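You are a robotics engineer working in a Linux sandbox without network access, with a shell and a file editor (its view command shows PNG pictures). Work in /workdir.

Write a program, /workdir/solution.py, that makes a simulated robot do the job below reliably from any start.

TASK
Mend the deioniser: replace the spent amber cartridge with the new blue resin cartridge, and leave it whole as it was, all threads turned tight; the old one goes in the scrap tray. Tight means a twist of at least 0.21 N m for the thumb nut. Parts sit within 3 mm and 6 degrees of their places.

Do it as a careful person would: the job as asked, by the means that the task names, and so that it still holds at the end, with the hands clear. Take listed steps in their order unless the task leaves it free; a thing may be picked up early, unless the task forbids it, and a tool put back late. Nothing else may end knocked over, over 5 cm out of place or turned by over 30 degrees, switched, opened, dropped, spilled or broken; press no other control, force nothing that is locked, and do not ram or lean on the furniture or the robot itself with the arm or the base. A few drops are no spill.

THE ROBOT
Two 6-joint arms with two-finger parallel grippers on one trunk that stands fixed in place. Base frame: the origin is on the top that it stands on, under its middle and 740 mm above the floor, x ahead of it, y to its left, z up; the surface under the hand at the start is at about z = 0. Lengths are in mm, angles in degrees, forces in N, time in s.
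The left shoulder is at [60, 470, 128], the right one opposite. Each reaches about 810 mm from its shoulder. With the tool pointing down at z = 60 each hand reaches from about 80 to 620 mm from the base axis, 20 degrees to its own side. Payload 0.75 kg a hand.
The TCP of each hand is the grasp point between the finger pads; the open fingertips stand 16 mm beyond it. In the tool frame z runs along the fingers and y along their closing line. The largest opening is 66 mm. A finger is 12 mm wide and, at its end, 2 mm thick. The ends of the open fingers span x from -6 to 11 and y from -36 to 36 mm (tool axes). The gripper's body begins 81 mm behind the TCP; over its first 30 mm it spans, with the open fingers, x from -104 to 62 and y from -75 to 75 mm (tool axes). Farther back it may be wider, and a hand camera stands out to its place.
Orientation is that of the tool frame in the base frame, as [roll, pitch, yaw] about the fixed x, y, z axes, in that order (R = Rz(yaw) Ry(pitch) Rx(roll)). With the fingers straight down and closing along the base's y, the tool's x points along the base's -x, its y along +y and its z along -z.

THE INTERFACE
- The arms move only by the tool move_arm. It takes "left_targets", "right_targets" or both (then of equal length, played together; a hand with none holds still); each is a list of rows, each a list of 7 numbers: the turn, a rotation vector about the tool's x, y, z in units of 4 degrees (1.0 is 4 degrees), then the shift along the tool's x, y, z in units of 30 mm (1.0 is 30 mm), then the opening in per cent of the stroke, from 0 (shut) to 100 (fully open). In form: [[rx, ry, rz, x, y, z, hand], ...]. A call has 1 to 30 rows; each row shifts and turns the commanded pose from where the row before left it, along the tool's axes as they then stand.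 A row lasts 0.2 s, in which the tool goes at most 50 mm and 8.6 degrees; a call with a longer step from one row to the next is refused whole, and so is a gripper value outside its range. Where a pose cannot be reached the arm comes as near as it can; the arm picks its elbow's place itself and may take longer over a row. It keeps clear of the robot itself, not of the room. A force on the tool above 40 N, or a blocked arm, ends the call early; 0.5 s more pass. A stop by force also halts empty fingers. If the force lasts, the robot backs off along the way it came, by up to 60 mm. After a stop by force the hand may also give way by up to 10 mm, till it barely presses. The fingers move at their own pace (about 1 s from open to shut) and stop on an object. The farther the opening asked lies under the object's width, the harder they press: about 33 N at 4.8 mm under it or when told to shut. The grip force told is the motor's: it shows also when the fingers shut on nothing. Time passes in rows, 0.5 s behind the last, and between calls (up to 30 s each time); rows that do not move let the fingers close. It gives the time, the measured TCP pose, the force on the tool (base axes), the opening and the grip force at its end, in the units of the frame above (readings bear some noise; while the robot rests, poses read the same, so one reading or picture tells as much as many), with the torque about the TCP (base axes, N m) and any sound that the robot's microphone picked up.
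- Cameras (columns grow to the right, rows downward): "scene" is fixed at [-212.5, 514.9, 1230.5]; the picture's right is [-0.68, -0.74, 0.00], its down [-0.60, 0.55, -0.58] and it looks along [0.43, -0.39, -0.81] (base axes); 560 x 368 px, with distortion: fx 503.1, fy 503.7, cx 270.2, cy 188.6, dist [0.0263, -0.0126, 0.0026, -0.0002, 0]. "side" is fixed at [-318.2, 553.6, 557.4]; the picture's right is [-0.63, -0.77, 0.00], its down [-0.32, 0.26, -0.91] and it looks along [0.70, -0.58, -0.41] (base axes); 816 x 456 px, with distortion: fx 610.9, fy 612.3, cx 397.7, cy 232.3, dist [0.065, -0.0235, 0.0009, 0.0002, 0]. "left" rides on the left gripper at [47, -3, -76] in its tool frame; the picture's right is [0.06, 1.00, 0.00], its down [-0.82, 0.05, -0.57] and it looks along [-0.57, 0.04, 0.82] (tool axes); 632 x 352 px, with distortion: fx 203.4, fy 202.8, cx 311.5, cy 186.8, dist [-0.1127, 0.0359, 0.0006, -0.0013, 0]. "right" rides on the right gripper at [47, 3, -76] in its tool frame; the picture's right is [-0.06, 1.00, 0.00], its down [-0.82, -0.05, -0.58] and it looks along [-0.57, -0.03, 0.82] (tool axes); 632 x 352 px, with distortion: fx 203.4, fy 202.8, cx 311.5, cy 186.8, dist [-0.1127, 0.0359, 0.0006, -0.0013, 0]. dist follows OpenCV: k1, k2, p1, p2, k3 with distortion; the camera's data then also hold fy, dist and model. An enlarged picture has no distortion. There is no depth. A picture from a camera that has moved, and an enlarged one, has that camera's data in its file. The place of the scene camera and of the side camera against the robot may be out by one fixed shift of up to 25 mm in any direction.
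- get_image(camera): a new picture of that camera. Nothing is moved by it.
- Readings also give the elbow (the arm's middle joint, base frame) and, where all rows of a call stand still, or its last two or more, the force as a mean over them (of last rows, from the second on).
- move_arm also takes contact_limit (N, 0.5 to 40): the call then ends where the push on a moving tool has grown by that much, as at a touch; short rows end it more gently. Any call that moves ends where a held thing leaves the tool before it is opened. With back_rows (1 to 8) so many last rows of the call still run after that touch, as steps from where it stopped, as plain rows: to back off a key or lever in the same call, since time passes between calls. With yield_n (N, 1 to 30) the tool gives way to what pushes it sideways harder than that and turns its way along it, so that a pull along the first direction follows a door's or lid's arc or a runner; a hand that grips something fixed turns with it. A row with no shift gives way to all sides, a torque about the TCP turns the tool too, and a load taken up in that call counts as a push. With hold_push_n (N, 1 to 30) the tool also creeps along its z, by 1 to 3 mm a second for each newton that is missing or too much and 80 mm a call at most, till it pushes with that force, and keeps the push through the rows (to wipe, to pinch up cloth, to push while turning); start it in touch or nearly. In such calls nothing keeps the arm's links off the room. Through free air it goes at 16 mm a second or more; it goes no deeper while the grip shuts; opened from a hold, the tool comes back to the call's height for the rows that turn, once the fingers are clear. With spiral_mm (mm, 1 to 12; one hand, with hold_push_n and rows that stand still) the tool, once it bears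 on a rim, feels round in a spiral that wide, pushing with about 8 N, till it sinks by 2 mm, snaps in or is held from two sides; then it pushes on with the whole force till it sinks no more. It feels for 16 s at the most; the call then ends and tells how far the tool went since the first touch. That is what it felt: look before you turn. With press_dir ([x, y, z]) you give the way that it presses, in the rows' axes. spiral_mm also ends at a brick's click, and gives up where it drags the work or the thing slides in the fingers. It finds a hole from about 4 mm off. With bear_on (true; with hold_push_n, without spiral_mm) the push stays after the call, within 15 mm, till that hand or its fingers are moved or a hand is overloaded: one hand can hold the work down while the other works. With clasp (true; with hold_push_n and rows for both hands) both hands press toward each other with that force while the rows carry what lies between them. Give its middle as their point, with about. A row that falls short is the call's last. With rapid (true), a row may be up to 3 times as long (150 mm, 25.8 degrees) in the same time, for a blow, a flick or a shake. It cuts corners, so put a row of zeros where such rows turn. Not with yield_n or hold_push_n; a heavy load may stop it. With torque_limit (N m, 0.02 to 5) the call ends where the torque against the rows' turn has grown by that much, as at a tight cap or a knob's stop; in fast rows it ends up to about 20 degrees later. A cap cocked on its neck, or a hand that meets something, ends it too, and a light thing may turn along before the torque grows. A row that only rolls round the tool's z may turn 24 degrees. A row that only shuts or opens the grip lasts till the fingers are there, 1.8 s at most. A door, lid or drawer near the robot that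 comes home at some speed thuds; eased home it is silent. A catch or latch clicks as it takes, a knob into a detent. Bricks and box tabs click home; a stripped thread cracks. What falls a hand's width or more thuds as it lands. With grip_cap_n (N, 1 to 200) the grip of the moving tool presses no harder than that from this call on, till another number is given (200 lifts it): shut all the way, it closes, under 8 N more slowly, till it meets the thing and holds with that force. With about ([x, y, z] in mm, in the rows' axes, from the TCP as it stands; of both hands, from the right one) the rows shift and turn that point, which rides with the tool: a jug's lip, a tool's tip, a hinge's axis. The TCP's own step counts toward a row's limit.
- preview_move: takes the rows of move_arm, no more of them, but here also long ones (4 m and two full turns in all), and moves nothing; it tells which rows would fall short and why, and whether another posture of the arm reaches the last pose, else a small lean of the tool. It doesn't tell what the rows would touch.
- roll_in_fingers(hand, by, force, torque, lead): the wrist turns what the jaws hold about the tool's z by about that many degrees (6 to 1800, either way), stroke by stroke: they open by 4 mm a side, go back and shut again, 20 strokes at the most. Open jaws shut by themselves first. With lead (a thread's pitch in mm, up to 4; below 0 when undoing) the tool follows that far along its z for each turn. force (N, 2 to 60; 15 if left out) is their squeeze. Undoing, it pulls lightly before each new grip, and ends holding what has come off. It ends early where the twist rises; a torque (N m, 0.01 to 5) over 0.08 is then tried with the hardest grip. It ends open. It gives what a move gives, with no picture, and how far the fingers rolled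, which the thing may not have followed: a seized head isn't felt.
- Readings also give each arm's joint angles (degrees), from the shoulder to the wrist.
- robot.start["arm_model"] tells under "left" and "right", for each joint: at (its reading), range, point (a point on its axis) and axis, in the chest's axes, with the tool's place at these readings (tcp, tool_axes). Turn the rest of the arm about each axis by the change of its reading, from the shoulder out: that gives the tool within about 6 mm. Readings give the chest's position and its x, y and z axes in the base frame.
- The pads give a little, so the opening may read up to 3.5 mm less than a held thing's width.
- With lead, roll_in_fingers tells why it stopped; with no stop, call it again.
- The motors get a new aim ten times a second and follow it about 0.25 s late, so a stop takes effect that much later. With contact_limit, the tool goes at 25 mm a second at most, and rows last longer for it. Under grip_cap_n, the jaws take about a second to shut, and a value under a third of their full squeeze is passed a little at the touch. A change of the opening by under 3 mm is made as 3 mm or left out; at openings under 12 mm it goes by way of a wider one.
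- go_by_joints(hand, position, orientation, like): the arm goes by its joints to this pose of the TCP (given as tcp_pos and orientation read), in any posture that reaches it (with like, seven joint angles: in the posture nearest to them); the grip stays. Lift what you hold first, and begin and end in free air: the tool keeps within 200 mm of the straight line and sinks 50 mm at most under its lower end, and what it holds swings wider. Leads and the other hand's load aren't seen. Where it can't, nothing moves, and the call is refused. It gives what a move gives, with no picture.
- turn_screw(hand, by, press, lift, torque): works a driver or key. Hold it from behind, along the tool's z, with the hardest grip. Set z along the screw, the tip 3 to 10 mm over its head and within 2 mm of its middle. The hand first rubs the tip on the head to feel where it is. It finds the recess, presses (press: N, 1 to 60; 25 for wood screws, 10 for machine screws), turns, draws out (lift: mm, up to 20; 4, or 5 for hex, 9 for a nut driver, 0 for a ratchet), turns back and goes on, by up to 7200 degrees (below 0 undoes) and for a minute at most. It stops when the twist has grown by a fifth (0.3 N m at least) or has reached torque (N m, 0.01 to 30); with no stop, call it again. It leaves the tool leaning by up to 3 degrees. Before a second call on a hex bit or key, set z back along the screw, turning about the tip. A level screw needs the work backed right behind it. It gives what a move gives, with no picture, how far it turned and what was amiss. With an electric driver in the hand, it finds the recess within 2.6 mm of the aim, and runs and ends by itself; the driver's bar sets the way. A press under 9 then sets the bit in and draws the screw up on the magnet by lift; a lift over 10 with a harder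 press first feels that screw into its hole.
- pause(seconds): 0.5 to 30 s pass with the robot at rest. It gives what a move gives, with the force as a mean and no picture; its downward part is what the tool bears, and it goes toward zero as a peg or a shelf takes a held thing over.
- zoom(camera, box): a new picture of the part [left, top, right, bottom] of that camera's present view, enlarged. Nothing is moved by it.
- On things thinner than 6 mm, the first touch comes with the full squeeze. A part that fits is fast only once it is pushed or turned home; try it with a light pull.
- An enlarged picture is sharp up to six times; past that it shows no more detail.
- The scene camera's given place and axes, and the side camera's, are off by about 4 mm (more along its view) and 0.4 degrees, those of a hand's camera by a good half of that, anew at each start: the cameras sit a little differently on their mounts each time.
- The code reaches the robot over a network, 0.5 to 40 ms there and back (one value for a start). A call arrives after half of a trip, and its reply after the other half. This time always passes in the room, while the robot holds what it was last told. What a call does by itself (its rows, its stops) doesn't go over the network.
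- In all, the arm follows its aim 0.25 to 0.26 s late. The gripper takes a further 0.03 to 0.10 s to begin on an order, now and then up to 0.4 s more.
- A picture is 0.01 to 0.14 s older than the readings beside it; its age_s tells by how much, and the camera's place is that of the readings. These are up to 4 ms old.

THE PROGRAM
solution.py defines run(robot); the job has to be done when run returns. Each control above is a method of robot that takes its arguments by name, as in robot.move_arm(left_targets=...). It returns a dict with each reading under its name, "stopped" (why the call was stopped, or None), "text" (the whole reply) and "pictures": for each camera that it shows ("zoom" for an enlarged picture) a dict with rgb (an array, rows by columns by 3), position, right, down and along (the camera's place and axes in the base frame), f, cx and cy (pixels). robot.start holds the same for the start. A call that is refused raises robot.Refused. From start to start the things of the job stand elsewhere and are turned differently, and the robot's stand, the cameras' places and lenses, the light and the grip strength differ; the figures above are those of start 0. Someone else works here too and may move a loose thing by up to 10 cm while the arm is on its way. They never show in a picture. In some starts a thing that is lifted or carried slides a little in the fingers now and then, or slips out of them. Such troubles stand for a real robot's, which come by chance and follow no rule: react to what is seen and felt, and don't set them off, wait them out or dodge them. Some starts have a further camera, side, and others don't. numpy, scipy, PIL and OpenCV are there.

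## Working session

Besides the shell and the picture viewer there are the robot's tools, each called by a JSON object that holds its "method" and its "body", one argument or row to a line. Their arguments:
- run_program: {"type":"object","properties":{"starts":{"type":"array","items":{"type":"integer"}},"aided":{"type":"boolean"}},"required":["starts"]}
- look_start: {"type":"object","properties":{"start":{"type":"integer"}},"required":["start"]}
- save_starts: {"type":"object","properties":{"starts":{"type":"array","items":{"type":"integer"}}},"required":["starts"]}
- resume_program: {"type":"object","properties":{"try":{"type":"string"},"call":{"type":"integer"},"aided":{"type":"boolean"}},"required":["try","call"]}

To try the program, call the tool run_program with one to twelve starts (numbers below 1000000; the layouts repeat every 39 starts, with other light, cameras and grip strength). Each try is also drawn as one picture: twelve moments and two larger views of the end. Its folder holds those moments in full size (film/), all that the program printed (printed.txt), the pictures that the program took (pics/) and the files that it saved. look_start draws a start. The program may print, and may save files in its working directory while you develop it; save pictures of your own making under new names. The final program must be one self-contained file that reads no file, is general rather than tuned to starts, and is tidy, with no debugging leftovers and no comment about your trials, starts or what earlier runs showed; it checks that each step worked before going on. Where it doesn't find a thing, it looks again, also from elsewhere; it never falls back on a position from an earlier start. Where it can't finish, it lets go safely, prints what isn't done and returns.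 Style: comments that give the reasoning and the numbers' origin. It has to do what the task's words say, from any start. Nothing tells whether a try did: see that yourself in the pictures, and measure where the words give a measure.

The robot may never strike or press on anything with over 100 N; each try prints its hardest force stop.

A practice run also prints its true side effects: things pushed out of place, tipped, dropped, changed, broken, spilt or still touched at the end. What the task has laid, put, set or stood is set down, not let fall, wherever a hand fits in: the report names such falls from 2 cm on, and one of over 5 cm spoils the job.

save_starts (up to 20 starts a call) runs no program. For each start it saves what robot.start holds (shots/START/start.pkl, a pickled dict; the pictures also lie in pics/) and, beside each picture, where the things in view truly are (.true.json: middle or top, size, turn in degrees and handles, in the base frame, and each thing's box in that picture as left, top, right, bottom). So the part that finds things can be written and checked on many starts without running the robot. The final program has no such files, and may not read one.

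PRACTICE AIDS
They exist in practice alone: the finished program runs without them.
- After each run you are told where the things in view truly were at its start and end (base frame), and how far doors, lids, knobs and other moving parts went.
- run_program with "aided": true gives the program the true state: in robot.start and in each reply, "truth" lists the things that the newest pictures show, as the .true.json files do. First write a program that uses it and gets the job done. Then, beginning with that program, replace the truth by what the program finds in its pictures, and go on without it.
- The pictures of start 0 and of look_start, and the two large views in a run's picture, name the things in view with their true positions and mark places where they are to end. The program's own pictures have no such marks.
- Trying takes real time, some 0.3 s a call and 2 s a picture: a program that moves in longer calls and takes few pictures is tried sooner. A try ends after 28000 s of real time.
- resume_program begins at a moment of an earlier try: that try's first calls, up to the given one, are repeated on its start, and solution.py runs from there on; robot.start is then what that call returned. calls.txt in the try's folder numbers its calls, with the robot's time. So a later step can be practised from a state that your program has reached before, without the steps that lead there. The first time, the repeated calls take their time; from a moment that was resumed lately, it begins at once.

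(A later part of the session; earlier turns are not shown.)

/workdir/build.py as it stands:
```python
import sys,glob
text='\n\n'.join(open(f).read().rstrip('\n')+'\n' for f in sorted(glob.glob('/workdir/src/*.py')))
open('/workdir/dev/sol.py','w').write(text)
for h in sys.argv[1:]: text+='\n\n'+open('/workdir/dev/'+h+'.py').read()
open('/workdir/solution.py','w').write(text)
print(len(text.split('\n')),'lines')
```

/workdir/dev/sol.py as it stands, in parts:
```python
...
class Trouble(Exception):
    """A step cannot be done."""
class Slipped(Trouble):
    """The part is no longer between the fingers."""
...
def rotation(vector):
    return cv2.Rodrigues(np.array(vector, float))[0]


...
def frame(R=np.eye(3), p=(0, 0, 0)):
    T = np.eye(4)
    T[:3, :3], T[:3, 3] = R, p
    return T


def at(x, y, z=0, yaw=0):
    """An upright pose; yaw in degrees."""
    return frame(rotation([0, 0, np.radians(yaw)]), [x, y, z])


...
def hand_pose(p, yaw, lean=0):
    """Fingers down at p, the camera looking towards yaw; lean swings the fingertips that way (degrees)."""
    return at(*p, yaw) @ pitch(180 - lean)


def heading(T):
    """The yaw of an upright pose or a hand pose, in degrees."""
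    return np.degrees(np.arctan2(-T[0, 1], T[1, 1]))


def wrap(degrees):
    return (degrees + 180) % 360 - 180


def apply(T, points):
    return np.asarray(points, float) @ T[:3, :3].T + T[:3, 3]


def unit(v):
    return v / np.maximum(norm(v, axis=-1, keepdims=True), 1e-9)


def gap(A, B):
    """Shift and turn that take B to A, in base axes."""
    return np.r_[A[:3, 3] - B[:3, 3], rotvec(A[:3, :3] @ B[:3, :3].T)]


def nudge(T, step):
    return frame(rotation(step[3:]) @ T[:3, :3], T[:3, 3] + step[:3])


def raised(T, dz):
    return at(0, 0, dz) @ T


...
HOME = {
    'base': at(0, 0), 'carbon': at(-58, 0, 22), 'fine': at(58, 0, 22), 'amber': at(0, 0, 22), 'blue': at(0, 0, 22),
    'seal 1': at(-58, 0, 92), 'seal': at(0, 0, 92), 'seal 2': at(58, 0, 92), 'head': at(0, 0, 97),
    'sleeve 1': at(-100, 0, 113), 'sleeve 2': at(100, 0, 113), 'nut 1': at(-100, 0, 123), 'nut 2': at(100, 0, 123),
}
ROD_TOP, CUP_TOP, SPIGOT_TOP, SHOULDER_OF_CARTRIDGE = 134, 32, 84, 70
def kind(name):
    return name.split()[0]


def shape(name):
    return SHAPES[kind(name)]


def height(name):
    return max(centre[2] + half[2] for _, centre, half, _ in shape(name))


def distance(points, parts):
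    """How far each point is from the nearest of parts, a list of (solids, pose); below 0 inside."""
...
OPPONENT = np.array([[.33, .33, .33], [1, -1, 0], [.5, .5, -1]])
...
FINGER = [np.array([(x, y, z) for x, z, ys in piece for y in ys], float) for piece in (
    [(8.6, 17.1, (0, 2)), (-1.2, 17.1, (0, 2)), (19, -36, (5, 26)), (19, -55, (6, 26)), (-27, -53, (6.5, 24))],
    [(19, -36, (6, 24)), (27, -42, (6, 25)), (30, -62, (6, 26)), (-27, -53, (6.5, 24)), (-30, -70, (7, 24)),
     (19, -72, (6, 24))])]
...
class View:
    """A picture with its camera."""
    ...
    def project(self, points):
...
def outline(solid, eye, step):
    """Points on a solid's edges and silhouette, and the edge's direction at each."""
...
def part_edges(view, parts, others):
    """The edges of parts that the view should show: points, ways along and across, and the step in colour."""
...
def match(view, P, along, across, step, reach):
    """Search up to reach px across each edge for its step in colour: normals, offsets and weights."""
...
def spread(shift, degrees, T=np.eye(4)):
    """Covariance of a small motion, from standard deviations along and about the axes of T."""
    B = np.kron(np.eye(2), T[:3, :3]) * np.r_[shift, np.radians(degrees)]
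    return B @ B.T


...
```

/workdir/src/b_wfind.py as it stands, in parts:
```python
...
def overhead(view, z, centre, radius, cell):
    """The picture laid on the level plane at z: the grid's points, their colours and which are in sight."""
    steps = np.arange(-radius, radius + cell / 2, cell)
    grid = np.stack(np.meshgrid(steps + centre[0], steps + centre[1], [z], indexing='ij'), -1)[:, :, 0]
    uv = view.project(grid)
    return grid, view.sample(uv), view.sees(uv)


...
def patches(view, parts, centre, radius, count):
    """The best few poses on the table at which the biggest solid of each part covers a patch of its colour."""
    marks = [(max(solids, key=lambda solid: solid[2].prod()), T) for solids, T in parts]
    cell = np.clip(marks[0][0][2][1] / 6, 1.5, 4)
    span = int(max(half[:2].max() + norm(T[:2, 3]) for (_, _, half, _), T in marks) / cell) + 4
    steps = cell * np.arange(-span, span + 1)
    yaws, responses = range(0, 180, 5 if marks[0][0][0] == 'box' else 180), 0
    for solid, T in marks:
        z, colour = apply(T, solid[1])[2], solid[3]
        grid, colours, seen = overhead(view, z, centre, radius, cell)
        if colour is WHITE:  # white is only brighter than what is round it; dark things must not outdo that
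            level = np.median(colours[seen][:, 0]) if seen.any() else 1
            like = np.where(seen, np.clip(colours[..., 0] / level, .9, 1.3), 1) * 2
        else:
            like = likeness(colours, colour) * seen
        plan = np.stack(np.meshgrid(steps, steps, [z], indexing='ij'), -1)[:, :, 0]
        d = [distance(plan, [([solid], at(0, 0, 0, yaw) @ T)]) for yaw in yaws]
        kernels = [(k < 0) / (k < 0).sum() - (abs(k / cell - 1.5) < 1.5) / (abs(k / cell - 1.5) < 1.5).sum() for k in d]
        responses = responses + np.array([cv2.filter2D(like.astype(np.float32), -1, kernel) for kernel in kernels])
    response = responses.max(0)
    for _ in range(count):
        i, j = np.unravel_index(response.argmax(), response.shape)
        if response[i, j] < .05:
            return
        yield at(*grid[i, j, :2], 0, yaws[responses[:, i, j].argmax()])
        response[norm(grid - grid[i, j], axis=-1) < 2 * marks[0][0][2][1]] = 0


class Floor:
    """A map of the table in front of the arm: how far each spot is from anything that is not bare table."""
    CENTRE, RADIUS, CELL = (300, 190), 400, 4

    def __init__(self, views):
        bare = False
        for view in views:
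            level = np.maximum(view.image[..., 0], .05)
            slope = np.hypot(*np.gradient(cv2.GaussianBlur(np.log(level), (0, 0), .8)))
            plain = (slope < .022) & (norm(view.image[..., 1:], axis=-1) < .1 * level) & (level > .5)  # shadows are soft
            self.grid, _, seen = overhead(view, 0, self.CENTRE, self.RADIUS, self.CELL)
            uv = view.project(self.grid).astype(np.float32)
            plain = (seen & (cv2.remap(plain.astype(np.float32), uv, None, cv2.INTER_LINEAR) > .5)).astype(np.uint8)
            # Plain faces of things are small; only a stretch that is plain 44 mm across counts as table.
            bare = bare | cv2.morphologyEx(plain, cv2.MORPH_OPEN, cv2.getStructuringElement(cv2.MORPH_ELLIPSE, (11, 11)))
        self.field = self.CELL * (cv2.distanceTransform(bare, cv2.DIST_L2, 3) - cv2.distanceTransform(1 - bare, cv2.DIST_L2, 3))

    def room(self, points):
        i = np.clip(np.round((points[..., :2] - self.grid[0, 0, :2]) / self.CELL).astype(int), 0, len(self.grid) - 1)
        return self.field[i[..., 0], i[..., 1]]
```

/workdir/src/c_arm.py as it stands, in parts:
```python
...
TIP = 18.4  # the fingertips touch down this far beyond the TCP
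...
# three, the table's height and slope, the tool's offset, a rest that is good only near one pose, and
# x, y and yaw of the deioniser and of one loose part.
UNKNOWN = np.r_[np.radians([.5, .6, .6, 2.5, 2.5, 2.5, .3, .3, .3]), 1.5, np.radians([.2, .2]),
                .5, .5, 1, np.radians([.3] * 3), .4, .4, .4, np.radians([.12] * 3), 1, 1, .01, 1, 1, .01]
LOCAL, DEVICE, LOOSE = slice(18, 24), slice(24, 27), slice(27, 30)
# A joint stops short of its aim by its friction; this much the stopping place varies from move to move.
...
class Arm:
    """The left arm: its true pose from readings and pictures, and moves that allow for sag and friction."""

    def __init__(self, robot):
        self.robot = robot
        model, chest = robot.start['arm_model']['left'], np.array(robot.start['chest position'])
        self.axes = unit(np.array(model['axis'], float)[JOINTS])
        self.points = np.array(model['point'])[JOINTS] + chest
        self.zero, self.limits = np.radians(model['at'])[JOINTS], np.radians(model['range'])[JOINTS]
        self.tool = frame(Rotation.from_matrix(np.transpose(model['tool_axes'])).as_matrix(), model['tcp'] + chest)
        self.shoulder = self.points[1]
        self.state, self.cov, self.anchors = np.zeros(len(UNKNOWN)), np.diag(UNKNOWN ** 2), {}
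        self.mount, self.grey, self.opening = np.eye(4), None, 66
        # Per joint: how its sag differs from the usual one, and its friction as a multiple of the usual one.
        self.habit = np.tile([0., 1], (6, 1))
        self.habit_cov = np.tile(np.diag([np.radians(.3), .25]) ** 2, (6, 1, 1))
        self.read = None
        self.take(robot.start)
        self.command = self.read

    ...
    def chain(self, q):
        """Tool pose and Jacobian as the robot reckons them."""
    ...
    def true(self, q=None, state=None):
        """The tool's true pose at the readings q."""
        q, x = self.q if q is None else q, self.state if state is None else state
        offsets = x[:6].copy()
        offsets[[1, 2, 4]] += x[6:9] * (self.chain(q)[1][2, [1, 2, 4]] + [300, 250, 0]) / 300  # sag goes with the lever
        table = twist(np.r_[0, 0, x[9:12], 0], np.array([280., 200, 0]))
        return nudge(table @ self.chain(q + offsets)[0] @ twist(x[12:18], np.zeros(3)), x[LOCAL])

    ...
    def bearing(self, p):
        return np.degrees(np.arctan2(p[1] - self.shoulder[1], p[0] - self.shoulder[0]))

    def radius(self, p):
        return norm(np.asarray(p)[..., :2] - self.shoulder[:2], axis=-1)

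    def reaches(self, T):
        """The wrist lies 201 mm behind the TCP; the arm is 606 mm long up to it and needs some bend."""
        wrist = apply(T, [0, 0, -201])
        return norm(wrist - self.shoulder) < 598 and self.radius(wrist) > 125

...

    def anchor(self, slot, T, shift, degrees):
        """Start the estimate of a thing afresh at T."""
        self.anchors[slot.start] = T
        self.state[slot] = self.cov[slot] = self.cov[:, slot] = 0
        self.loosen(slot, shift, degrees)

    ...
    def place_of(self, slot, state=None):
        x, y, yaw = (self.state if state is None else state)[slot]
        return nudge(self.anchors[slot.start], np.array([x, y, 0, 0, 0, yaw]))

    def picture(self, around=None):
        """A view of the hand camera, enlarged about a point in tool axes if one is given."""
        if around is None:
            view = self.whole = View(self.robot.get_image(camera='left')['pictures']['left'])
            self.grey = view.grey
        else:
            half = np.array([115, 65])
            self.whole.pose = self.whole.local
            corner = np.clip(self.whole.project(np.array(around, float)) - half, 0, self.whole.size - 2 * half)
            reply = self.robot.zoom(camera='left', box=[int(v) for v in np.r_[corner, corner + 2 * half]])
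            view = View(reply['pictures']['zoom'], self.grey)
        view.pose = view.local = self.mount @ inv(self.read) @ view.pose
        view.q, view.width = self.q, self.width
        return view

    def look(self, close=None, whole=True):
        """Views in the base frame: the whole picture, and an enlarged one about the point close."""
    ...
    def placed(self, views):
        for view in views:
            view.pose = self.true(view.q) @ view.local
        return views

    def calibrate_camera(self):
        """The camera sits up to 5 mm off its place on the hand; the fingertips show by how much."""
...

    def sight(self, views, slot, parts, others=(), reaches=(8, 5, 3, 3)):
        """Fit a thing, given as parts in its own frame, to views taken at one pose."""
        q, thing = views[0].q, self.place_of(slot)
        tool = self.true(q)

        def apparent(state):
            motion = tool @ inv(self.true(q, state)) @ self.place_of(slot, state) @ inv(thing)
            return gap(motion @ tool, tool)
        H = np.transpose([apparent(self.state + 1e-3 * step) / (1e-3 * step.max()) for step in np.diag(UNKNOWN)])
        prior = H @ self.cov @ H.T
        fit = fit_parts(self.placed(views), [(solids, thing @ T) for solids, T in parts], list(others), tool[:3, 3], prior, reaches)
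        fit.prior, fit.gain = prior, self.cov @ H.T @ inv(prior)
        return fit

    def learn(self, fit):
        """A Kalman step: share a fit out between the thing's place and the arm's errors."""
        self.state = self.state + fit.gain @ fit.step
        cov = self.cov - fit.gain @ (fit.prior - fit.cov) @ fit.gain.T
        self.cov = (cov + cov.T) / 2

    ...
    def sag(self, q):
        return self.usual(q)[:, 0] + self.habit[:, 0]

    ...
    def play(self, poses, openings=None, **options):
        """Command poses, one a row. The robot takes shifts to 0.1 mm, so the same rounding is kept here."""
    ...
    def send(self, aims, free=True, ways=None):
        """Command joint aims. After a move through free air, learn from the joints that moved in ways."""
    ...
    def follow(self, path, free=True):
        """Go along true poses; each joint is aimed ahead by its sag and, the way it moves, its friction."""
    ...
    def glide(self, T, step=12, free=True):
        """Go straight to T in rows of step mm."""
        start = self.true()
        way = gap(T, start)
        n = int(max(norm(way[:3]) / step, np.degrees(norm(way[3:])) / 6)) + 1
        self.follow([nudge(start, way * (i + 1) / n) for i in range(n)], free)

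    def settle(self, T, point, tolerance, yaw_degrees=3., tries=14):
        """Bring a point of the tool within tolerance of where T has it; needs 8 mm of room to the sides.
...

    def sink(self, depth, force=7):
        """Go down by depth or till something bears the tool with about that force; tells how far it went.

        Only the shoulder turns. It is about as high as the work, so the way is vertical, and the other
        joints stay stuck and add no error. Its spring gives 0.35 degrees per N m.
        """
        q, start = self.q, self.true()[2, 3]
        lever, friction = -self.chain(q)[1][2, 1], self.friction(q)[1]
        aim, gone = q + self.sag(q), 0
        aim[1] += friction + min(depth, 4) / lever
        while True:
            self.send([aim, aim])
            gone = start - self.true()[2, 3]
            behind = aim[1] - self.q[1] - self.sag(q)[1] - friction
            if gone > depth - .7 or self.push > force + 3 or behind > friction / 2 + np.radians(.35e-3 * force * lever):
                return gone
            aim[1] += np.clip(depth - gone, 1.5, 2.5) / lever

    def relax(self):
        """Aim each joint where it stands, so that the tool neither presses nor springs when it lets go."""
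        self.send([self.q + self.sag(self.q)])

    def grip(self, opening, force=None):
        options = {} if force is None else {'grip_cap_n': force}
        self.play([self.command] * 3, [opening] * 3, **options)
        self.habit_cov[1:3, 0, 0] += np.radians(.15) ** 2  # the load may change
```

View /workdir/v/g.png

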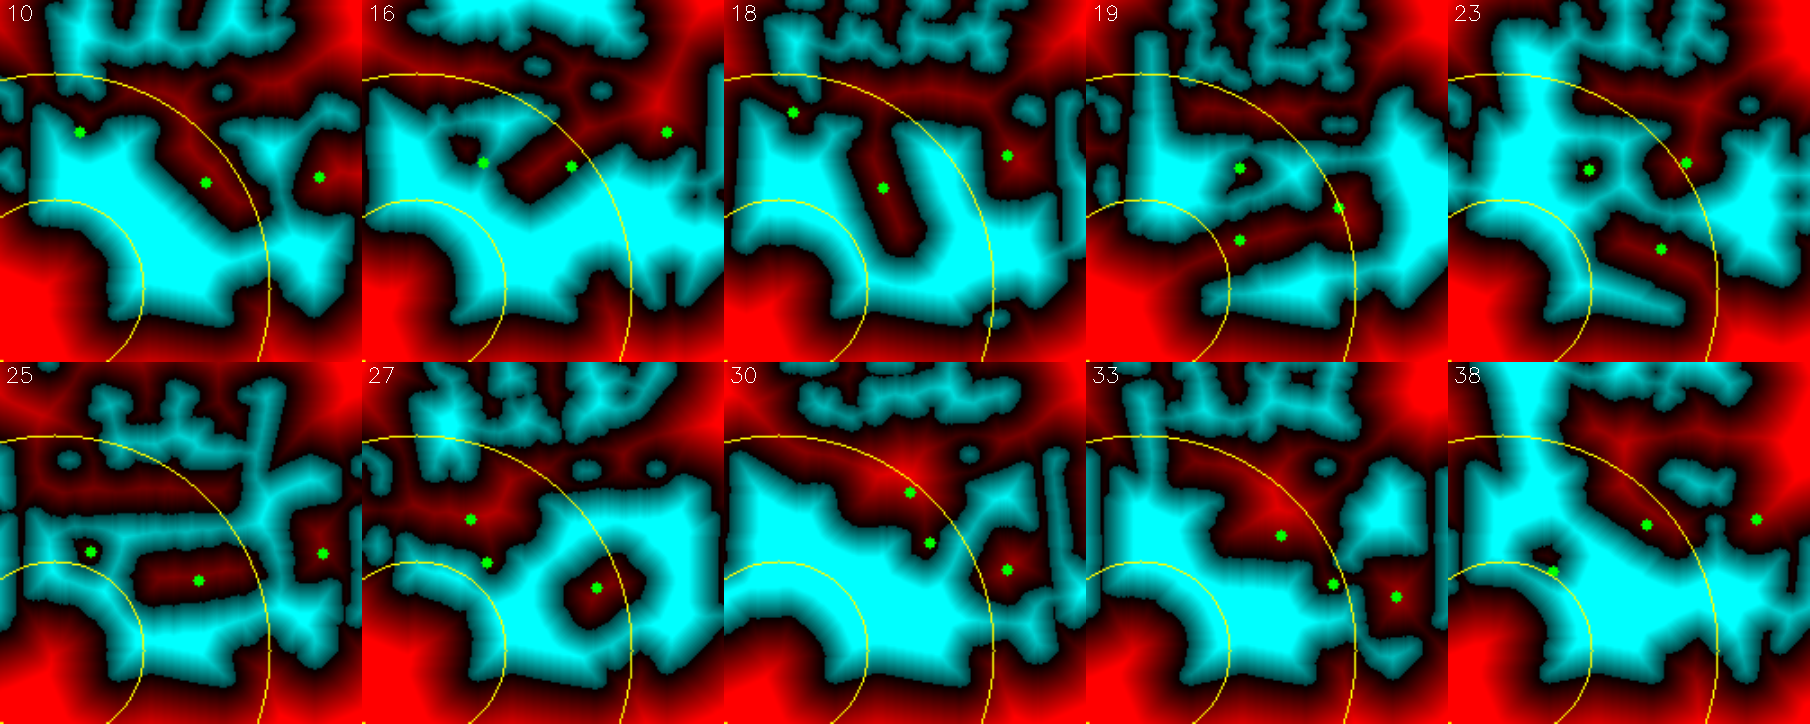

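```bash
cd /workdir; python - <<'EOF'
s=open('src/b_wfind.py').read()
s=s.replace("yaws, responses = range(0, 180, 5 if marks[0][0][0] == 'box' else 180), 0","yaws, responses = range(0, 180, 5 if marks[0][0][0] == 'box' or marks[1:] else 180), 0")
i=s.index('class Floor')
s=s[:i]+'''class Floor:
    """A map of the table in front of the arm: how far each spot is from anything that is not known."""
    CENTRE, RADIUS, CELL = (300, 190), 400, 4

    def __init__(self, views, known):
        bare = False
        for view in views:
            level, eye = np.maximum(view.image[..., 0], .05), view.pose[:3, 3]
            slope = np.hypot(*np.gradient(cv2.GaussianBlur(np.log(level), (0, 0), .8)))
            plain = (slope < .022) & (norm(view.image[..., 1:], axis=-1) < .1 * level) & (level > .5)  # shadows are soft
            self.grid, _, seen = overhead(view, 0, self.CENTRE, self.RADIUS, self.CELL)
            plain = cv2.remap(plain.astype(np.float32), view.project(self.grid).astype(np.float32), None, cv2.INTER_LINEAR) > .5
            plain &= seen & (norm((self.grid - eye)[..., :2], axis=-1) < .9 * eye[2])  # a flat view blurs too much
            # Plain faces of things are small; only a stretch that is plain 44 mm across counts as table.
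            disc = cv2.getStructuringElement(cv2.MORPH_ELLIPSE, (11, 11))
            bare = bare | cv2.morphologyEx(plain.astype(np.uint8), cv2.MORPH_OPEN, disc)
        bare |= distance(self.grid + [0, 0, 10], known) < 20
        _, labels, stats, _ = cv2.connectedComponentsWithStats(bare)
        bare &= stats[labels, cv2.CC_STAT_AREA] * self.CELL ** 2 > 100 ** 2
        self.field = self.CELL * (cv2.distanceTransform(bare, cv2.DIST_L2, 3) - cv2.distanceTransform(1 - bare, cv2.DIST_L2, 3))

    def room(self, points):
        """The distance from what is not known, below 0 over it."""
        i = np.clip(np.round((points[..., :2] - self.grid[0, 0, :2]) / self.CELL).astype(int), 0, len(self.grid) - 1)
        return self.field[i[..., 0], i[..., 1]]
'''
open('src/b_wfind.py','w').write(s)

s=open('src/c_arm.py').read()
s=s.replace("""# x, y and yaw of the deioniser and of one loose part.""","""# x, y and yaw of the deioniser.""")
s=s.replace(", 1, 1, .01, 1, 1, .01]",", 1, 1, .01]")
s=s.replace("LOCAL, DEVICE, LOOSE = slice(18, 24), slice(24, 27), slice(27, 30)","LOCAL, DEVICE = slice(18, 24), slice(24, 27)")
s=s.replace("self.state, self.cov, self.anchors = np.zeros(len(UNKNOWN)), np.diag(UNKNOWN ** 2), {}","self.state, self.cov, self.origin = np.zeros(len(UNKNOWN)), np.diag(UNKNOWN ** 2), np.eye(4)")
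a=s.index("    def anchor("); b=s.index("    def picture(")
s=s[:a]+'''    def anchor(self, T):
        """Start the estimate of the deioniser's place afresh at T."""
        self.origin = T
        self.state[DEVICE] = self.cov[DEVICE] = self.cov[:, DEVICE] = 0
        self.loosen(15, 5)

    def loosen(self, shift, degrees):
        """Allow that the deioniser may have moved by so much."""
        self.cov[DEVICE, DEVICE] += np.diag([shift, shift, np.radians(degrees)]) ** 2

    def device(self, state=None):
        x, y, yaw = (self.state if state is None else state)[DEVICE]
        return nudge(self.origin, np.array([x, y, 0, 0, 0, yaw]))

'''+s[b:]
s=s.replace('''def sight(self, views, slot, parts, others=(), reaches=(8, 5, 3, 3)):
        """Fit a thing, given as parts in its own frame, to views taken at one pose."""
        q, thing = views[0].q, self.place_of(slot)''','''def sight(self, views, parts, others, reaches):
        """Fit the deioniser, given as parts in its own frame, to views taken at one pose."""
        q, thing = views[0].q, self.device()''')
s=s.replace("self.place_of(slot, state)","self.device(state)").replace("list(others)","others")
s=s.replace("share a fit out between the thing's place","share a fit out between the deioniser's place")
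a=s.index("    def sink("); b=s.index("    def relax(")
s=s[:a]+'''    def above(self, T, depth):
        """The pose from which a plunge by depth ends at T."""
        q = self.aim(T)
        q[1] += depth / self.chain(q)[1][2, 1]
        return self.true(q)

    def plunge(self, depth, clear=3, force=7):
        """Go down by depth (up, if below 0) or till something holds with about that force; tells how far.

        Only the shoulder turns. It is about as high as the work, so the way is nearly vertical, and the
        other joints stay stuck and add no error. Its spring gives 0.35 degrees per N m. The first clear
        mm go in one step.
        """
        q, start, way = self.q, self.true()[2, 3], np.sign(depth)
        lever, friction = -self.chain(q)[1][2, 1], self.friction(q)[1]
        aim = q + self.sag(q)
        aim[1] += way * (friction + min(abs(depth), clear) / lever)
        for _ in range(40):
            self.send([aim, aim])
            gone = way * (start - self.true()[2, 3])
            behind = way * (aim[1] - self.q[1] - self.sag(q)[1]) - friction
            if gone > abs(depth) - .7 or behind > friction / 2 + np.radians(.35e-3 * force * lever):
                break
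            aim[1] += way * np.clip(abs(depth) - gone, 1.5, 2.5) / lever
        return gone

    def roll(self, degrees, dz=0, step=24, **options):
        """Turn about the fingers' axis, clockwise seen from above, and go dz along it."""
        n = int(abs(degrees) / step) + 1
        return self.play([self.command @ at(0, 0, dz * (i + 1) / n, degrees * (i + 1) / n) for i in range(n)], **options)

'''+s[b:]
open('src/c_arm.py','w').write(s)
EOF
cat > src/d_bench.py <<'EOF'
# ---------------------------------------------------------------- the bench

# The underside of the gripper's body, from its data sheet.
BODY = np.array([(x, y, -81) for x in np.linspace(-104, 62, 12) for y in np.linspace(-75, 75, 11)])
# Standpoints for the first look (x, y, yaw, lean) at z = 300, over all that stands on the table. Two
# places, since a cartridge seen from straight above hides its colour; the second list is for looking again.
SURVEY = ([(230, 340, -15, -15), (230, 340, -15, 12), (250, 120, 10, 12), (250, 120, 10, -15)],
          [(220, 60, -60, 15), (300, 200, -20, 25), (340, 380, 20, 20), (300, 260, -150, 5)])
ROLL = 160  # the wrist rolls 175 degrees either way; the rest is left for its offset and for leaning


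def fingers(opening):
    corners = [(piece + [0, opening / 2, 0]) * [1, side, 1] for piece in FINGER for side in (-1, 1)]
    return np.concatenate([(P[:, None] * t + P * (1 - t))[np.triu_indices(len(P))] for P in corners for t in (.3, .7)])


def rim(name):
    """Points on a part's edges, in its own frame."""
    return np.concatenate([outline(solid, solid[1], 12)[0] for solid in shape(name)])


def middle(name, T):
    return apply(T, [0, 0, height(name) / 2])


class Bench:
    """What is where, kept up to date by looking, and the ways between."""

    def __init__(self, robot):
        self.arm = Arm(robot)
        self.mounted = {name: T for name, T in HOME.items() if name != 'blue'}  # in the frame of the base
        self.loose = {}  # in the robot's frame
        self.held, self.hold = None, None  # a name, and its pose in the tool frame
        self.floor = None

    def pose(self, name):
        if name == self.held:
            return self.arm.true() @ self.hold
        return self.loose[name] if name in self.loose else self.arm.device() @ self.mounted[name]

    def parts(self, *without):
        return [(shape(name), self.pose(name)) for name in [*self.mounted, *self.loose, self.held] if name not in (None, *without)]

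    # -- finding

    def survey(self):
        """Find the deioniser, the new cartridge and the tray, calibrate the arm and map the free table."""
        arm, views = self.arm, []
        if not (arm.calibrate_camera() or arm.calibrate_camera()):
            raise Trouble('the hand camera does not show the fingertips')
        for standpoints in SURVEY:
            for x, y, yaw, lean in standpoints:
                self.travel(hand_pose([x, y, 300], yaw, lean))
                views += arm.look()
            fixed = [View(arm.robot.get_image(camera=name)['pictures'][name])
                     for name in ('scene', 'side') if name in arm.robot.start['pictures']]
            if not self.calibrate(self.search('base', views + fixed, Floor.CENTRE, Floor.RADIUS), views):
                continue
            for name in ('blue', 'tray'):
                found = (self.search(name, arm.placed(views), Floor.CENTRE, Floor.RADIUS)
                         or self.search(name, fixed, Floor.CENTRE, Floor.RADIUS))
                if found:
                    self.loose[name] = found[0]
            if len(self.loose) == 2:
                self.floor = Floor(views, self.parts())
                return
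        raise Trouble('the deioniser, the blue cartridge and the tray were not all found')

    def marks(self):
        """The parts by whose colours the deioniser is told from above."""
        names = ('head', 'nut 1', 'nut 2') if 'head' in self.mounted else ('seal 1', 'seal 2')
        return [(shape(name), self.mounted[name]) for name in names if name in self.mounted]

    def assembly(self):
        return [(shape(name), T) for name, T in self.mounted.items()]

    def search(self, name, views, centre, radius):
        """Poses on the table, the likeliest first, at which a patch of colour and the edges both show a thing."""
        whole = name == 'base'
        parts = self.assembly() if whole else [(shape(name), np.eye(4))]
        others = [] if whole else self.parts(name)
        found = []
        for view in views:
            for T in patches(view, self.marks() if whole else parts, centre, radius, 1 if whole else 3):
                if kind(name) in ('blue', 'amber'):  # the colour shows on the wall that faces the camera
                    T = at(*(T[:2, 3] + 12 * unit(T[:2, 3] - view.pose[:2, 3])))
                for T in [T, T @ at(0, 0, 0, 180)][:1 + whole]:
                    prior = spread([10, 10, 8], [2, 2, 5]) if whole else spread([10, 10, 2], [.5, .5, 5])
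                    fit = fit_parts([view], [(solids, T @ P) for solids, P in parts], others, T[:3, 3], prior, (10, 6, 4, 3))
                    T = at(*(fit.motion @ T)[:2, 3], 0, heading(fit.motion @ T))
                    if fit.score > .5 and fit.count > 12 and distance(middle(name, T), others) > 2:
                        found.append((fit.count * fit.score, T))
        return [T for _, T in sorted(found, key=lambda item: -item[0])]

    def calibrate(self, places, views):
        """Look at the deioniser from both sides; its known shape shows how the hand truly stands."""
        arm = self.arm
        for place in places[:3]:
            arm.anchor(place)
            seen = 0
            for side in (90, -90, 45, -135):
                T = self.viewpoint(apply(arm.device(), [0, 0, 100]), 160, heading(arm.device()) + side)
                self.travel(T)
                views += arm.look()
                seen += self.sight(views[-1:], (16, 10, 6, 3, 3)) if seen else self.regain(views[-1:])
                if seen == 2:
                    return True
        return False

    def viewpoint(self, target, far, yaw):
        """A reachable pose near that yaw, with target in the camera's clear strip, far mm beyond the TCP."""
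        def pose(turn, lean):
            T = hand_pose(target, yaw + turn, lean)
            return T @ at(.2 * (far + 76) - 47, 0, -far)  # the strip's middle is 11 degrees off the fingers' axis
        options = sorted(itertools.product(range(-180, 180, 20), (12, 0, -12, 24)), key=lambda o: abs(o[0]) + 2 * abs(o[1] - 12))
        for T in itertools.starmap(pose, options):
            if self.arm.reaches(T) and abs(self.posture(T)[6]) < ROLL and self.clearance(T) > 15:
                return T
        raise Trouble('there is no place to look from')

    def sight(self, views, reaches=(8, 5, 3, 3)):
        """Bring the arm's calibration and the deioniser's place up to date, if the views show it as expected."""
        fit = self.arm.sight(views, self.assembly(), self.parts(*self.mounted), reaches)
        if fit.score > .5 and fit.count > 60:
            self.arm.learn(fit)
            self.arm.placed(views)
            return True
        return False

    def regain(self, views):
        """Find the deioniser afresh, near where it was thought to be."""
        before = self.arm.device()
        for T in self.search('base', views[:1], before[:2, 3], 130):
            self.arm.anchor(T)
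            if self.sight(views, (16, 10, 6, 3, 3)):
                return True
        self.arm.anchor(before)
        return False

    def examine(self, name, views, shift, degrees, reaches=(12, 8, 5, 3, 3)):
        """The pose at which the views show a part, given how far it may be from the expected one; or None."""
        T = self.pose(name)
        axes = self.arm.true() if name == self.held else np.eye(4)
        fit = fit_parts(views, [(shape(name), T)], self.parts(name), middle(name, T), spread(shift, degrees, axes), reaches)
        return fit.motion @ T if fit.score > .5 and fit.count > 12 else None

    # -- getting about

    def clearance(self, T, opening=66, ignore=()):
        """How far the hand at T, with what it holds, is from the things on the table."""
        points = [BODY, fingers(opening)] + ([apply(self.hold, rim(self.held))] if self.held else [])
        points = apply(T, np.concatenate(points))
        nearest = distance(points, self.parts(self.held, *ignore)).min()
        if self.floor:  # what is not known is taken to rise like the instruction board: by 1.9 to 1, up to 240
            high = points[points[:, 2] > 60]
            nearest = min(nearest, np.maximum(self.floor.room(high) + high[:, 2] / 1.9, high[:, 2] - 240).min())
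        return nearest

    def posture(self, T):
        """Place, tilt and the wrist's roll of a hand pose. Ways run straight in these, so never past the roll's end."""
        tilt = unit(np.cross([0, 0, -1], T[:3, 2])) * np.arccos(min(1, -T[2, 2]))
        return np.r_[T[:3, 3], tilt, wrap(heading(frame(rotation(-tilt)) @ T) - self.arm.bearing(T[:3, 3]))]

    def way(self, a, b):
        """Poses from one posture to another, 30 mm or 7 degrees apart, bent outwards near the shoulder."""
        arm, d = self.arm, b - a
        n = int(max(norm(d[:3]) / 30, np.degrees(norm(d[3:6])) / 5, abs(d[6]) / 7)) + 1
        nearest = min(180, arm.radius(a), arm.radius(b))
        poses = []
        for c in np.linspace(a, b, n + 1)[1:]:
            c[:2] = arm.shoulder[:2] + (c[:2] - arm.shoulder[:2]) * max(1, nearest / arm.radius(c))
            poses.append(nudge(hand_pose(c[:3], c[6] + arm.bearing(c)), np.r_[0, 0, 0, c[3:6]]))
        return poses

    def travel(self, T):
        """Up, across and down to T, at the lowest height that clears everything by 20 mm."""
        a, b = self.posture(self.arm.true()), self.posture(T)
        best = None
        for z in np.arange(0, 260, 15) + max(a[2], b[2]):
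            up, over = np.r_[a[:2], z, a[3:]], np.r_[b[:2], z, b[3:]]
            across = self.way(up, over)
            if best and not all(map(self.arm.reaches, across)):
                break
            room = min(self.clearance(P, self.arm.width) for P in across[:-1] or across) if self.floor else np.inf
            if best is None or room > best[0]:
                best = room, self.way(a, up) + across + self.way(over, b)
            if room > 20:
                break
        if best[0] < 3:
            raise Trouble('there is no free way for the hand')
        self.arm.follow(best[1])
EOF
cat > src/e_job.py <<'EOF'
# ---------------------------------------------------------------- the job

# How each part is taken: the TCP's height over its underside, where it lies along the tool's x (the pads'
# tips are centred at 3.7, but a nut must be on the roll axis), its width, the opening and the grip force.
GRIPS = {'nut': (21.5, 0, 30, 48, 20), 'sleeve': (20.3, 3.5, 19.6, 38, 15), 'seal': (19, 3.7, 27, 36, 18),
         'head': (21, 2, 41.6, 62, 40), 'amber': (68, 2, 40, 56, 25), 'blue': (68, 2, 40, 60, 25)}
# The height, in the frame of the base, of the top of what each part fits over or into.
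ENTRY = {'nut': ROD_TOP, 'sleeve': ROD_TOP, 'head': ROD_TOP, 'seal': 22 + SPIGOT_TOP, 'amber': CUP_TOP, 'blue': CUP_TOP}
LEAD, NUT_FREE = 1.25, 130.5  # the thread's pitch; the height of a nut's underside when it only rests on the rod


class Job(Bench):

    def tool_poses(self, name, T, hold):
        """The hand's poses that have a part at T with that hold, over the turns that leave the part alike."""
        turns = (0, 180) if name == 'head' else range(0, 360, 15)
        return [T @ at(0, 0, 0, turn) @ inv(hold) for turn in turns]

    def choose(self, name, poses, lift):
        """Of the poses, the one that leaves the hand most room, up to 25 mm, and then needs the least roll."""
        arm, roll = self.arm, self.posture(self.arm.true())[6]
        rated = [(min(self.clearance(T, GRIPS[kind(name)][3], self.neighbours(name)), 25) - abs(self.posture(T)[6] - roll) / 100, i)
                 for i, T in enumerate(poses)
                 if abs(self.posture(T)[6]) < ROLL and arm.reaches(T) and arm.reaches(raised(T, lift))]
        if not rated:
            raise Trouble(f'the {name} is out of reach')
        return poses[max(rated)[1]]

    def neighbours(self, name):
        """The part and those that it touches when in its place; the fingers have to come near them."""
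        return (name, *{'nut': ('sleeve 1', 'sleeve 2', 'head'), 'sleeve': ('head', 'base'), 'seal': ('amber', 'blue'),
                        'head': ('amber', 'blue', 'seal'), 'blue': ('base',)}.get(kind(name), ())) if name not in self.loose else (name,)

    def usual_hold(self, name, lean=0):
        above, offset = GRIPS[kind(name)][:2]
        return inv(hand_pose([0, 0, above], 0, lean) @ at(-offset, 0))

    def locate(self, name):
        """Look at a part from where the hand is and note its place; False if it is not where it was."""
        views = self.arm.look(middle(name, self.pose(name)))
        if name in self.mounted:
            if not self.sight(views):
                return False
            T = self.examine(name, views, [1, 1, .3], [.2, .2, .5], (6, 4, 3))
        else:
            T = self.examine(name, views, [5, 5, .7], [.3, .3, 4])
        if T is not None:
            self.note(name, at(*T[:3, 3], heading(T)))
        return T is not None

    def note(self, name, T):
        if name in self.mounted:
            self.mounted[name] = inv(self.arm.device()) @ T
        else:
            self.loose[name] = T

    def seek(self, name):
        """A thing is not where it was: look for it from higher up, from up to three sides."""
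        arm, centre = self.arm, self.pose(name)[:3, 3]
        for turn in (0, 120, -120):
            self.travel(self.viewpoint(centre, 260 - centre[2] / 2, arm.bearing(centre) + turn))
            views = arm.look()
            if name in self.mounted:
                if self.sight(views) or self.regain(views):
                    return
            else:
                found = self.search(name, views, centre[:2], 200)
                if found:
                    self.loose[name] = found[0]
                    return
        raise Trouble(f'the {name} was not found again')

    def approach(self, name, lean=0, roll=None):
        """Bring the open fingers down beside a part."""
        arm, (above, _, _, opening, _) = self.arm, GRIPS[kind(name)]
        depth = min(height(name), SHOULDER_OF_CARTRIDGE) - (above - TIP) + 4  # from 4 mm over the part's full width
        hold = self.usual_hold(name, lean)
        for _ in range(5):
            before = self.pose(name)
            poses = self.tool_poses(name, before, hold)
            if lean:
                poses = [T for T in poses if abs(self.posture(T)[6]) < 40]
            grasp = self.choose(name, poses, depth + 25) if roll is None else min(poses, key=lambda T: abs(self.posture(T)[6] - roll))
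            self.travel(raised(grasp, depth + 25))
            arm.grip(opening)
            if not self.locate(name):
                self.seek(name)
                continue
            moved = self.pose(name) @ inv(before)
            grasp = moved @ grasp if name == 'head' else at(*(self.pose(name) - before)[:3, 3]) @ grasp
            start = arm.above(grasp, depth)
            arm.glide(start)
            arm.settle(start, np.array([0, 0, 12.]), .8 if kind(name) in ('nut', 'seal') else 1.3, 1.5, 6)
            way = arm.true()[2, 3] - grasp[2, 3]
            if arm.plunge(way, way - 1.5, 4) > way - 2.5:
                arm.relax()
                return
            arm.glide(raised(grasp, depth + 25))
        raise Trouble(f'the fingers do not get round the {name}')

    def holding(self, name):
        return abs(self.arm.width - GRIPS[kind(name)][2] + 1) < 3  # the pads give about 1 mm

    def close_on(self, name):
        self.arm.grip(0, GRIPS[kind(name)][4])
        return self.holding(name)

    def take(self, name):
        """Note a part as held, where the shut fingers must have it."""
        self.hold = inv(self.arm.true()) @ self.pose(name)
        self.hold[1, 3] = 0
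        self.held = name
        self.mounted.pop(name, None)
        self.loose.pop(name, None)

    def pick(self, name, lean=0):
        arm = self.arm
        for _ in range(3):
            self.approach(name, lean)
            if self.close_on(name):
                break
            self.let_go(name)
        else:
            raise Trouble(f'the {name} was not gripped')
        lift = ENTRY[kind(name)] + 10 - self.mounted[name][2, 3] if name in self.mounted else 20
        arm.relax()
        self.take(name)
        arm.glide(raised(arm.true(), lift), 4, free=False)
        self.check_hold()

    def check_hold(self, views=None):
        """See how the part lies in the fingers."""
        name = self.held
        if not self.holding(name):
            raise Slipped(f'the {name} slipped out')
        views = views or self.arm.look(middle(name, self.pose(name)), whole=name == 'head')
        T = self.examine(name, views, [2, .4, 2], [.7, 3, 1])
        if T is not None:
            self.hold = inv(self.arm.true()) @ T
        return T is not None

    def let_go(self, name):
        arm = self.arm
        arm.relax()
        arm.grip(GRIPS[kind(name)][3])
        self.held = None
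        arm.glide(raised(arm.true(), min(height(name), 40) + 20), 8)

    def spot(self, name):
        """A free place on the table for a part, and near the middle of the arm's reach."""
        arm, others = self.arm, self.parts(self.held)
        cells = self.floor.grid[::3, ::3].reshape(-1, 3)
        cells = cells[(abs(arm.radius(cells) - 345) < 140) & (self.floor.room(cells) > 28)]
        ends = [(x, 0, 8) for x in np.linspace(-95, 95, 7)] if name == 'head' else [(0, 0, 8)]
        rated = []
        for yaw in range(0, 180, 15 if name == 'head' else 180):
            points = cells[:, None] + apply(at(0, 0, 0, yaw), ends)
            room = np.minimum(self.floor.room(points), distance(points, others) - 15).min(1)
            rated += [(min(r, 50) - abs(arm.radius(p) - 320) / 15, at(*p, yaw)) for r, p in zip(room, cells) if r > 32]
        hold = self.usual_hold(name)
        for _, T in sorted(rated, key=lambda item: -item[0])[:400:4]:
            poses = [P for P in self.tool_poses(name, T, hold)[::1 if name == 'head' else 3] if abs(self.posture(P)[6]) < ROLL]
            if any(self.clearance(P, ignore=(name,)) > 18 for P in poses):
                return T
        raise Trouble(f'there is no free place for the {name}')

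    def set_down(self, T):
        """Stand the held part at T."""
        arm, name = self.arm, self.held
        goal = self.choose(name, self.tool_poses(name, T, self.hold), 20)
        self.travel(raised(goal, 20))
        self.check_hold()
        start = arm.above(goal, 8)
        arm.glide(start)
        arm.plunge(arm.true()[2, 3] - goal[2, 3] + 6, 7, 4)
        T = self.pose(name)
        self.loose[name] = at(*T[:3, 3], heading(T))
        self.let_go(name)

    def park(self, name):
        self.loose['head spot'] = self.head_spot
        spot = self.head_spot if name == 'head' else self.spot(name)
        del self.loose['head spot']
        self.set_down(spot)

    def stroke(self, name, degrees, force):
        arm = self.arm
        arm.grip(0, force)
        if not self.holding(name):
            raise Trouble(f'the {name} is not between the fingers')
        arm.relax()
        arm.roll(degrees / 2, LEAD * degrees / 720)
        arm.relax()
        arm.roll(degrees / 2, LEAD * degrees / 720)
        arm.relax()

    def wind_to(self, name, degrees):
        self.arm.grip(GRIPS['nut'][3])
        self.arm.roll(np.degrees(self.arm.q[5]) - degrees)

    def unscrew(self, name):
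        arm = self.arm
        self.approach(name, roll=-150)
        for strokes in range(1, 16):
            self.stroke(name, np.degrees(arm.q[5]) - 168, GRIPS['nut'][4])
            if strokes >= 7:
                self.mounted[name][2, 3] = NUT_FREE
                before = self.pose(name) @ np.eye(4), arm.true()
                if arm.plunge(-6, 3, 8) > 4.5:
                    break
                arm.relax()
            self.wind_to(name, -168)
        else:
            raise Trouble(f'the {name} does not come off')
        self.take(name)
        self.hold = inv(before[1]) @ before[0]
        arm.loosen(.7, .4)
        arm.glide(raised(arm.true(), 12))
        self.check_hold()

    def take_off(self, name):
        if kind(name) == 'nut':
            self.unscrew(name)
        else:
            self.pick(name)
        self.park(name)

    def prepare(self):
        self.survey()
        self.head_spot = self.spot('head')

    def steps(self):
        return [(self.prepare,)] + [(self.take_off, name) for name in ('nut 1', 'nut 2', 'sleeve 1', 'sleeve 2', 'head', 'seal')]
EOF
cat > dev/h.py <<'EOF'
import pickle,time,traceback,json,os
np.set_printoptions(precision=1,suppress=True,linewidth=200)
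CFG=json.load(open('/workdir/dev/cfg.json'))
K6=np.array([1,1,1,57.3,57.3,57.3])
class Tap:
    def __init__(s,robot,n=0): s.robot=robot; s.n=n; s.start=robot.start; s.Refused=robot.Refused; s.last=robot.start
    def __getattr__(s,n):
        def f(**k):
            s.n+=1; r=getattr(s.robot,n)(**k); s.last=r
            ex=[l for l in r['text'].split('\n') if n=='move_arm' and re.search('sound|hear|click|thud|crack|left the|short',l,re.I)]
            if r.get('stopped') or ex: log('!!',r.get('stopped'),ex)
            return r
        return f
LOG=open('log.txt','w'); ST={}
def log(*a):
    print('[%d]'%ST['tap'].n,*a,file=LOG); LOG.flush()
def wrap_m(cls,name,after):
    f=getattr(cls,name)
    def g(self,*a,**k):
        n=ST['tap'].n; r=f(self,*a,**k); after(self,r,ST['tap'].n-n,*a,**k); return r
    setattr(cls,name,g)
def draw(view,parts,others=[]):
    im=np.clip(view.image@inv(OPPONENT).T*view.grey,0,255).astype(np.uint8)[...,::-1].copy()
    P,*rest=part_edges(view,parts,others)
    if len(P):
        n,o,w=match(view,P,*rest,3)
        for p,k,x in zip(view.project(P),w,o): cv2.circle(im,tuple(np.round(p*8).astype(int).tolist()),8,(0,255,0) if k>0 and abs(x)<1.2 else (0,0,255),-1,cv2.LINE_AA,3)
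    return cv2.resize(im,(632,352))
_fp=fit_parts
def fit_parts(views,parts,others,centre,prior,reaches):
    f=_fp(views,parts,others,centre,prior,reaches); ST['fit']=(f,views,parts,others); return f
def fitinfo(tag):
    f,views,parts,others=ST['fit']; name='f%04d_%s.jpg'%(ST['tap'].n,tag.replace(' ',''))
    if CFG.get('draw',1) or f.score<.6: cv2.imwrite(name,np.hstack([draw(v,[(a,f.motion@b) for a,b in parts],others) for v in views]))
    return '%s %s sc %.2f/%d'%(tag,f.step*K6,f.score,f.count)
_sight=Arm.sight
def sight_(self,*a):
    f=_sight(self,*a); log('  ',fitinfo('sight')); return f
Arm.sight=sight_
wrap_m(Bench,'examine',lambda s,r,n,name,*a,**k: log('  ',fitinfo('ex '+name)))
wrap_m(Bench,'search',lambda s,r,n,name,*a,**k: log('  search',name,[(T[:2,3],round(heading(T))) for T in r[:2]]))
def settled(s,r,n,T,point,*a,**k): log('   settle',r,n,apply(T,point)-apply(s.true(),point),(gap(T,s.true())*K6)[3:])
wrap_m(Arm,'settle',settled)
wrap_m(Arm,'plunge',lambda s,r,n,d,*a,**k: log('   plunge %.1f of %.1f n%d Fz %.1f z %.1f'%(r,d,n,s.push,s.true()[2,3])))
def dev(s): return apply(inv(s.device()),s.true()[:3,3])
wrap_m(Arm,'grip',lambda s,r,n,o,f=None: log('   grip',o,f,'w',s.width,s.reply['left_gripper_force'],'dev',dev(s)) if o==0 else None)
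wrap_m(Arm,'roll',lambda s,r,n,d,*a,**k: log('   roll %d q7 %.1f M %.2f F %s dev %s'%(d,np.degrees(s.q[5]),s.torque,np.array(s.reply['left_wrist_force']),dev(s)),r or '') if s.opening==0 else None)
wrap_m(Bench,'travel',lambda s,r,n,T: log(' travel',T[:3,3],'roll %d r %d err'%(s.posture(T)[6],s.arm.radius(T[:3,3])),gap(T,s.arm.true())*K6))
wrap_m(Job,'check_hold',lambda s,r,n,*a: log('  hold',s.held,s.hold[:3,3],s.hold[:2,2]*57.3))
def tr(*names):
    r=ST['tap'].get_image(camera='scene'); log('TRUTH',*['%s %s y%d t%s|'%(t['name'][:9],np.array(t.get('centre',t.get('top'))),t['yaw'],t.get('tilt')) for t in r.get('truth',[]) if any(n in t['name'] for n in names)])
def peek(P,rad=60,cams=('scene','side')):
    robot=ST['tap']
    for cam in cams:
        if cam not in ST['cams']: continue
        v=View(robot.get_image(camera=cam)['pictures'][cam]); c=v.project(np.array(P)); k=rad*v.f[0]/norm(P-v.pose[:3,3])
        try: robot.zoom(camera=cam,box=[int(max(0,c[0]-k)),int(max(0,c[1]-k*.6)),int(min(v.size[0],c[0]+k)),int(min(v.size[1],c[1]+k*.6))])
        except robot.Refused: pass
def save(job,i):
    r=job.arm.robot; job.arm.robot=None; rep=job.arm.reply; job.arm.reply={k:v for k,v in rep.items() if k!='pictures'}
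    pickle.dump((r.n,i,ST['cams'],job.__dict__|{'arm':job.arm.__dict__|{'whole':None},'floor':job.floor and job.floor.__dict__}),open('step%02d.pkl'%i,'wb')); job.arm.robot=r
def load(robot,f):
    n,i,ST['cams'],d=pickle.load(open(f,'rb')); ST['tap']=Tap(robot,n); job=Job.__new__(Job); job.__dict__=d
    a=Arm.__new__(Arm); a.__dict__=d['arm']; a.robot=ST['tap']; job.arm=a
    if d['floor']: fl=Floor.__new__(Floor); fl.__dict__=d['floor']; job.floor=fl
    return job,i
def run(robot):
    t0=time.time()
    if CFG.get('resume'): job,first=load(robot,'/workdir/runs/'+CFG['resume'])
    else: ST['tap']=Tap(robot); ST['cams']=list(robot.start['pictures']); job,first=Job(ST['tap']),0
    try:
        for i,(f,*a) in list(enumerate(job.steps()))[first:CFG.get('last',99)]:
            log('== STEP',i,f.__name__,*a); f(*a); save(job,i+1); print('step%02d@%d'%(i+1,ST['tap'].n),end=' ')
        if 'extra' in globals(): extra(job)
    except Exception: log(traceback.format_exc()); print(traceback.format_exc()[-500:])
    print('real %.0f s'%(time.time()-t0))
EOF
echo '{}' > dev/cfg.json; python build.py h
```

```text
1252 lines
```

{"method": "run_program", "body": {
  "starts": [0],
  "aided": true
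}}

```text
start 0: the program ran to its end; ended at 371 s after 274 calls; force stops 0; side effects: none; picture: runs/023_start0/film.png
truly, at the start (base frame, mm): deioniser base middle [277.0, 216.0, 67.0], turned -105.0 degrees; carbon cartridge middle [292.0, 272.0, 64.0], turned -105.0 degrees; blue resin cartridge middle [445.0, 102.0, 42.0], turned -34.0 degrees; fine filter cartridge middle [262.0, 160.0, 64.0], turned -105.0 degrees; deioniser head middle [277.0, 216.0, 105.0], turned -105.0 degrees; pressure sleeve middle [302.0, 313.0, 118.0], turned -105.0 degrees; pressure sleeve middle [252.0, 119.0, 118.0], turned -105.0 degrees; thumb nut middle [302.0, 313.0, 131.0], turned -105.0 degrees; thumb nut middle [252.0, 119.0, 131.0], turned -105.0 degrees; spent amber cartridge middle [277.0, 216.0, 64.0], turned -105.0 degrees; spent tray top [336.0, -62.0, 4.0], turned -101.0 degrees; sealing ring middle [265.0, -430.0, 16.0], turned -90.0 degrees; sonde body middle [390.0, -430.0, 38.0], turned -90.0 degrees; seal rest middle [265.0, -430.0, 7.0], turned -90.0 degrees; battery middle [298.0, -305.0, 30.0], turned -90.0 degrees; battery middle [252.0, -305.0, 30.0], turned -90.0 degrees
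truly, at the end (base frame, mm): deioniser base middle [277.0, 216.0, 67.0], turned -105.0 degrees; carbon cartridge middle [292.0, 272.0, 64.0], turned -105.0 degrees; cartridge seal middle [292.0, 272.0, 95.0], turned -105.0 degrees; blue resin cartridge middle [445.0, 102.0, 42.0], turned -34.0 degrees; cartridge seal middle [300.0, 411.0, 3.0], turned 61.0 degrees; fine filter cartridge middle [262.0, 160.0, 64.0], turned -105.0 degrees; cartridge seal middle [262.0, 160.0, 95.0], turned -105.0 degrees; deioniser head middle [384.0, 455.0, 8.0], turned -45.0 degrees; pressure sleeve middle [145.0, 99.0, 5.0], turned 76.0 degrees; pressure sleeve middle [415.0, 298.0, 5.0], turned -104.0 degrees; thumb nut middle [72.0, 148.0, 8.0], turned -28.0 degrees; thumb nut middle [144.0, 196.0, 8.0], turned 19.0 degrees; spent amber cartridge middle [277.0, 216.0, 64.0], turned -105.0 degrees; spent tray top [336.0, -62.0, 4.0], turned -101.0 degrees; sealing ring middle [265.0, -430.0, 16.0], turned -90.0 degrees; sonde body middle [390.0, -430.0, 38.0], turned -90.0 degrees
step01@20 step02@94 step03@176 step04@199 step05@225 step06@251 step07@274 real 266 s
```

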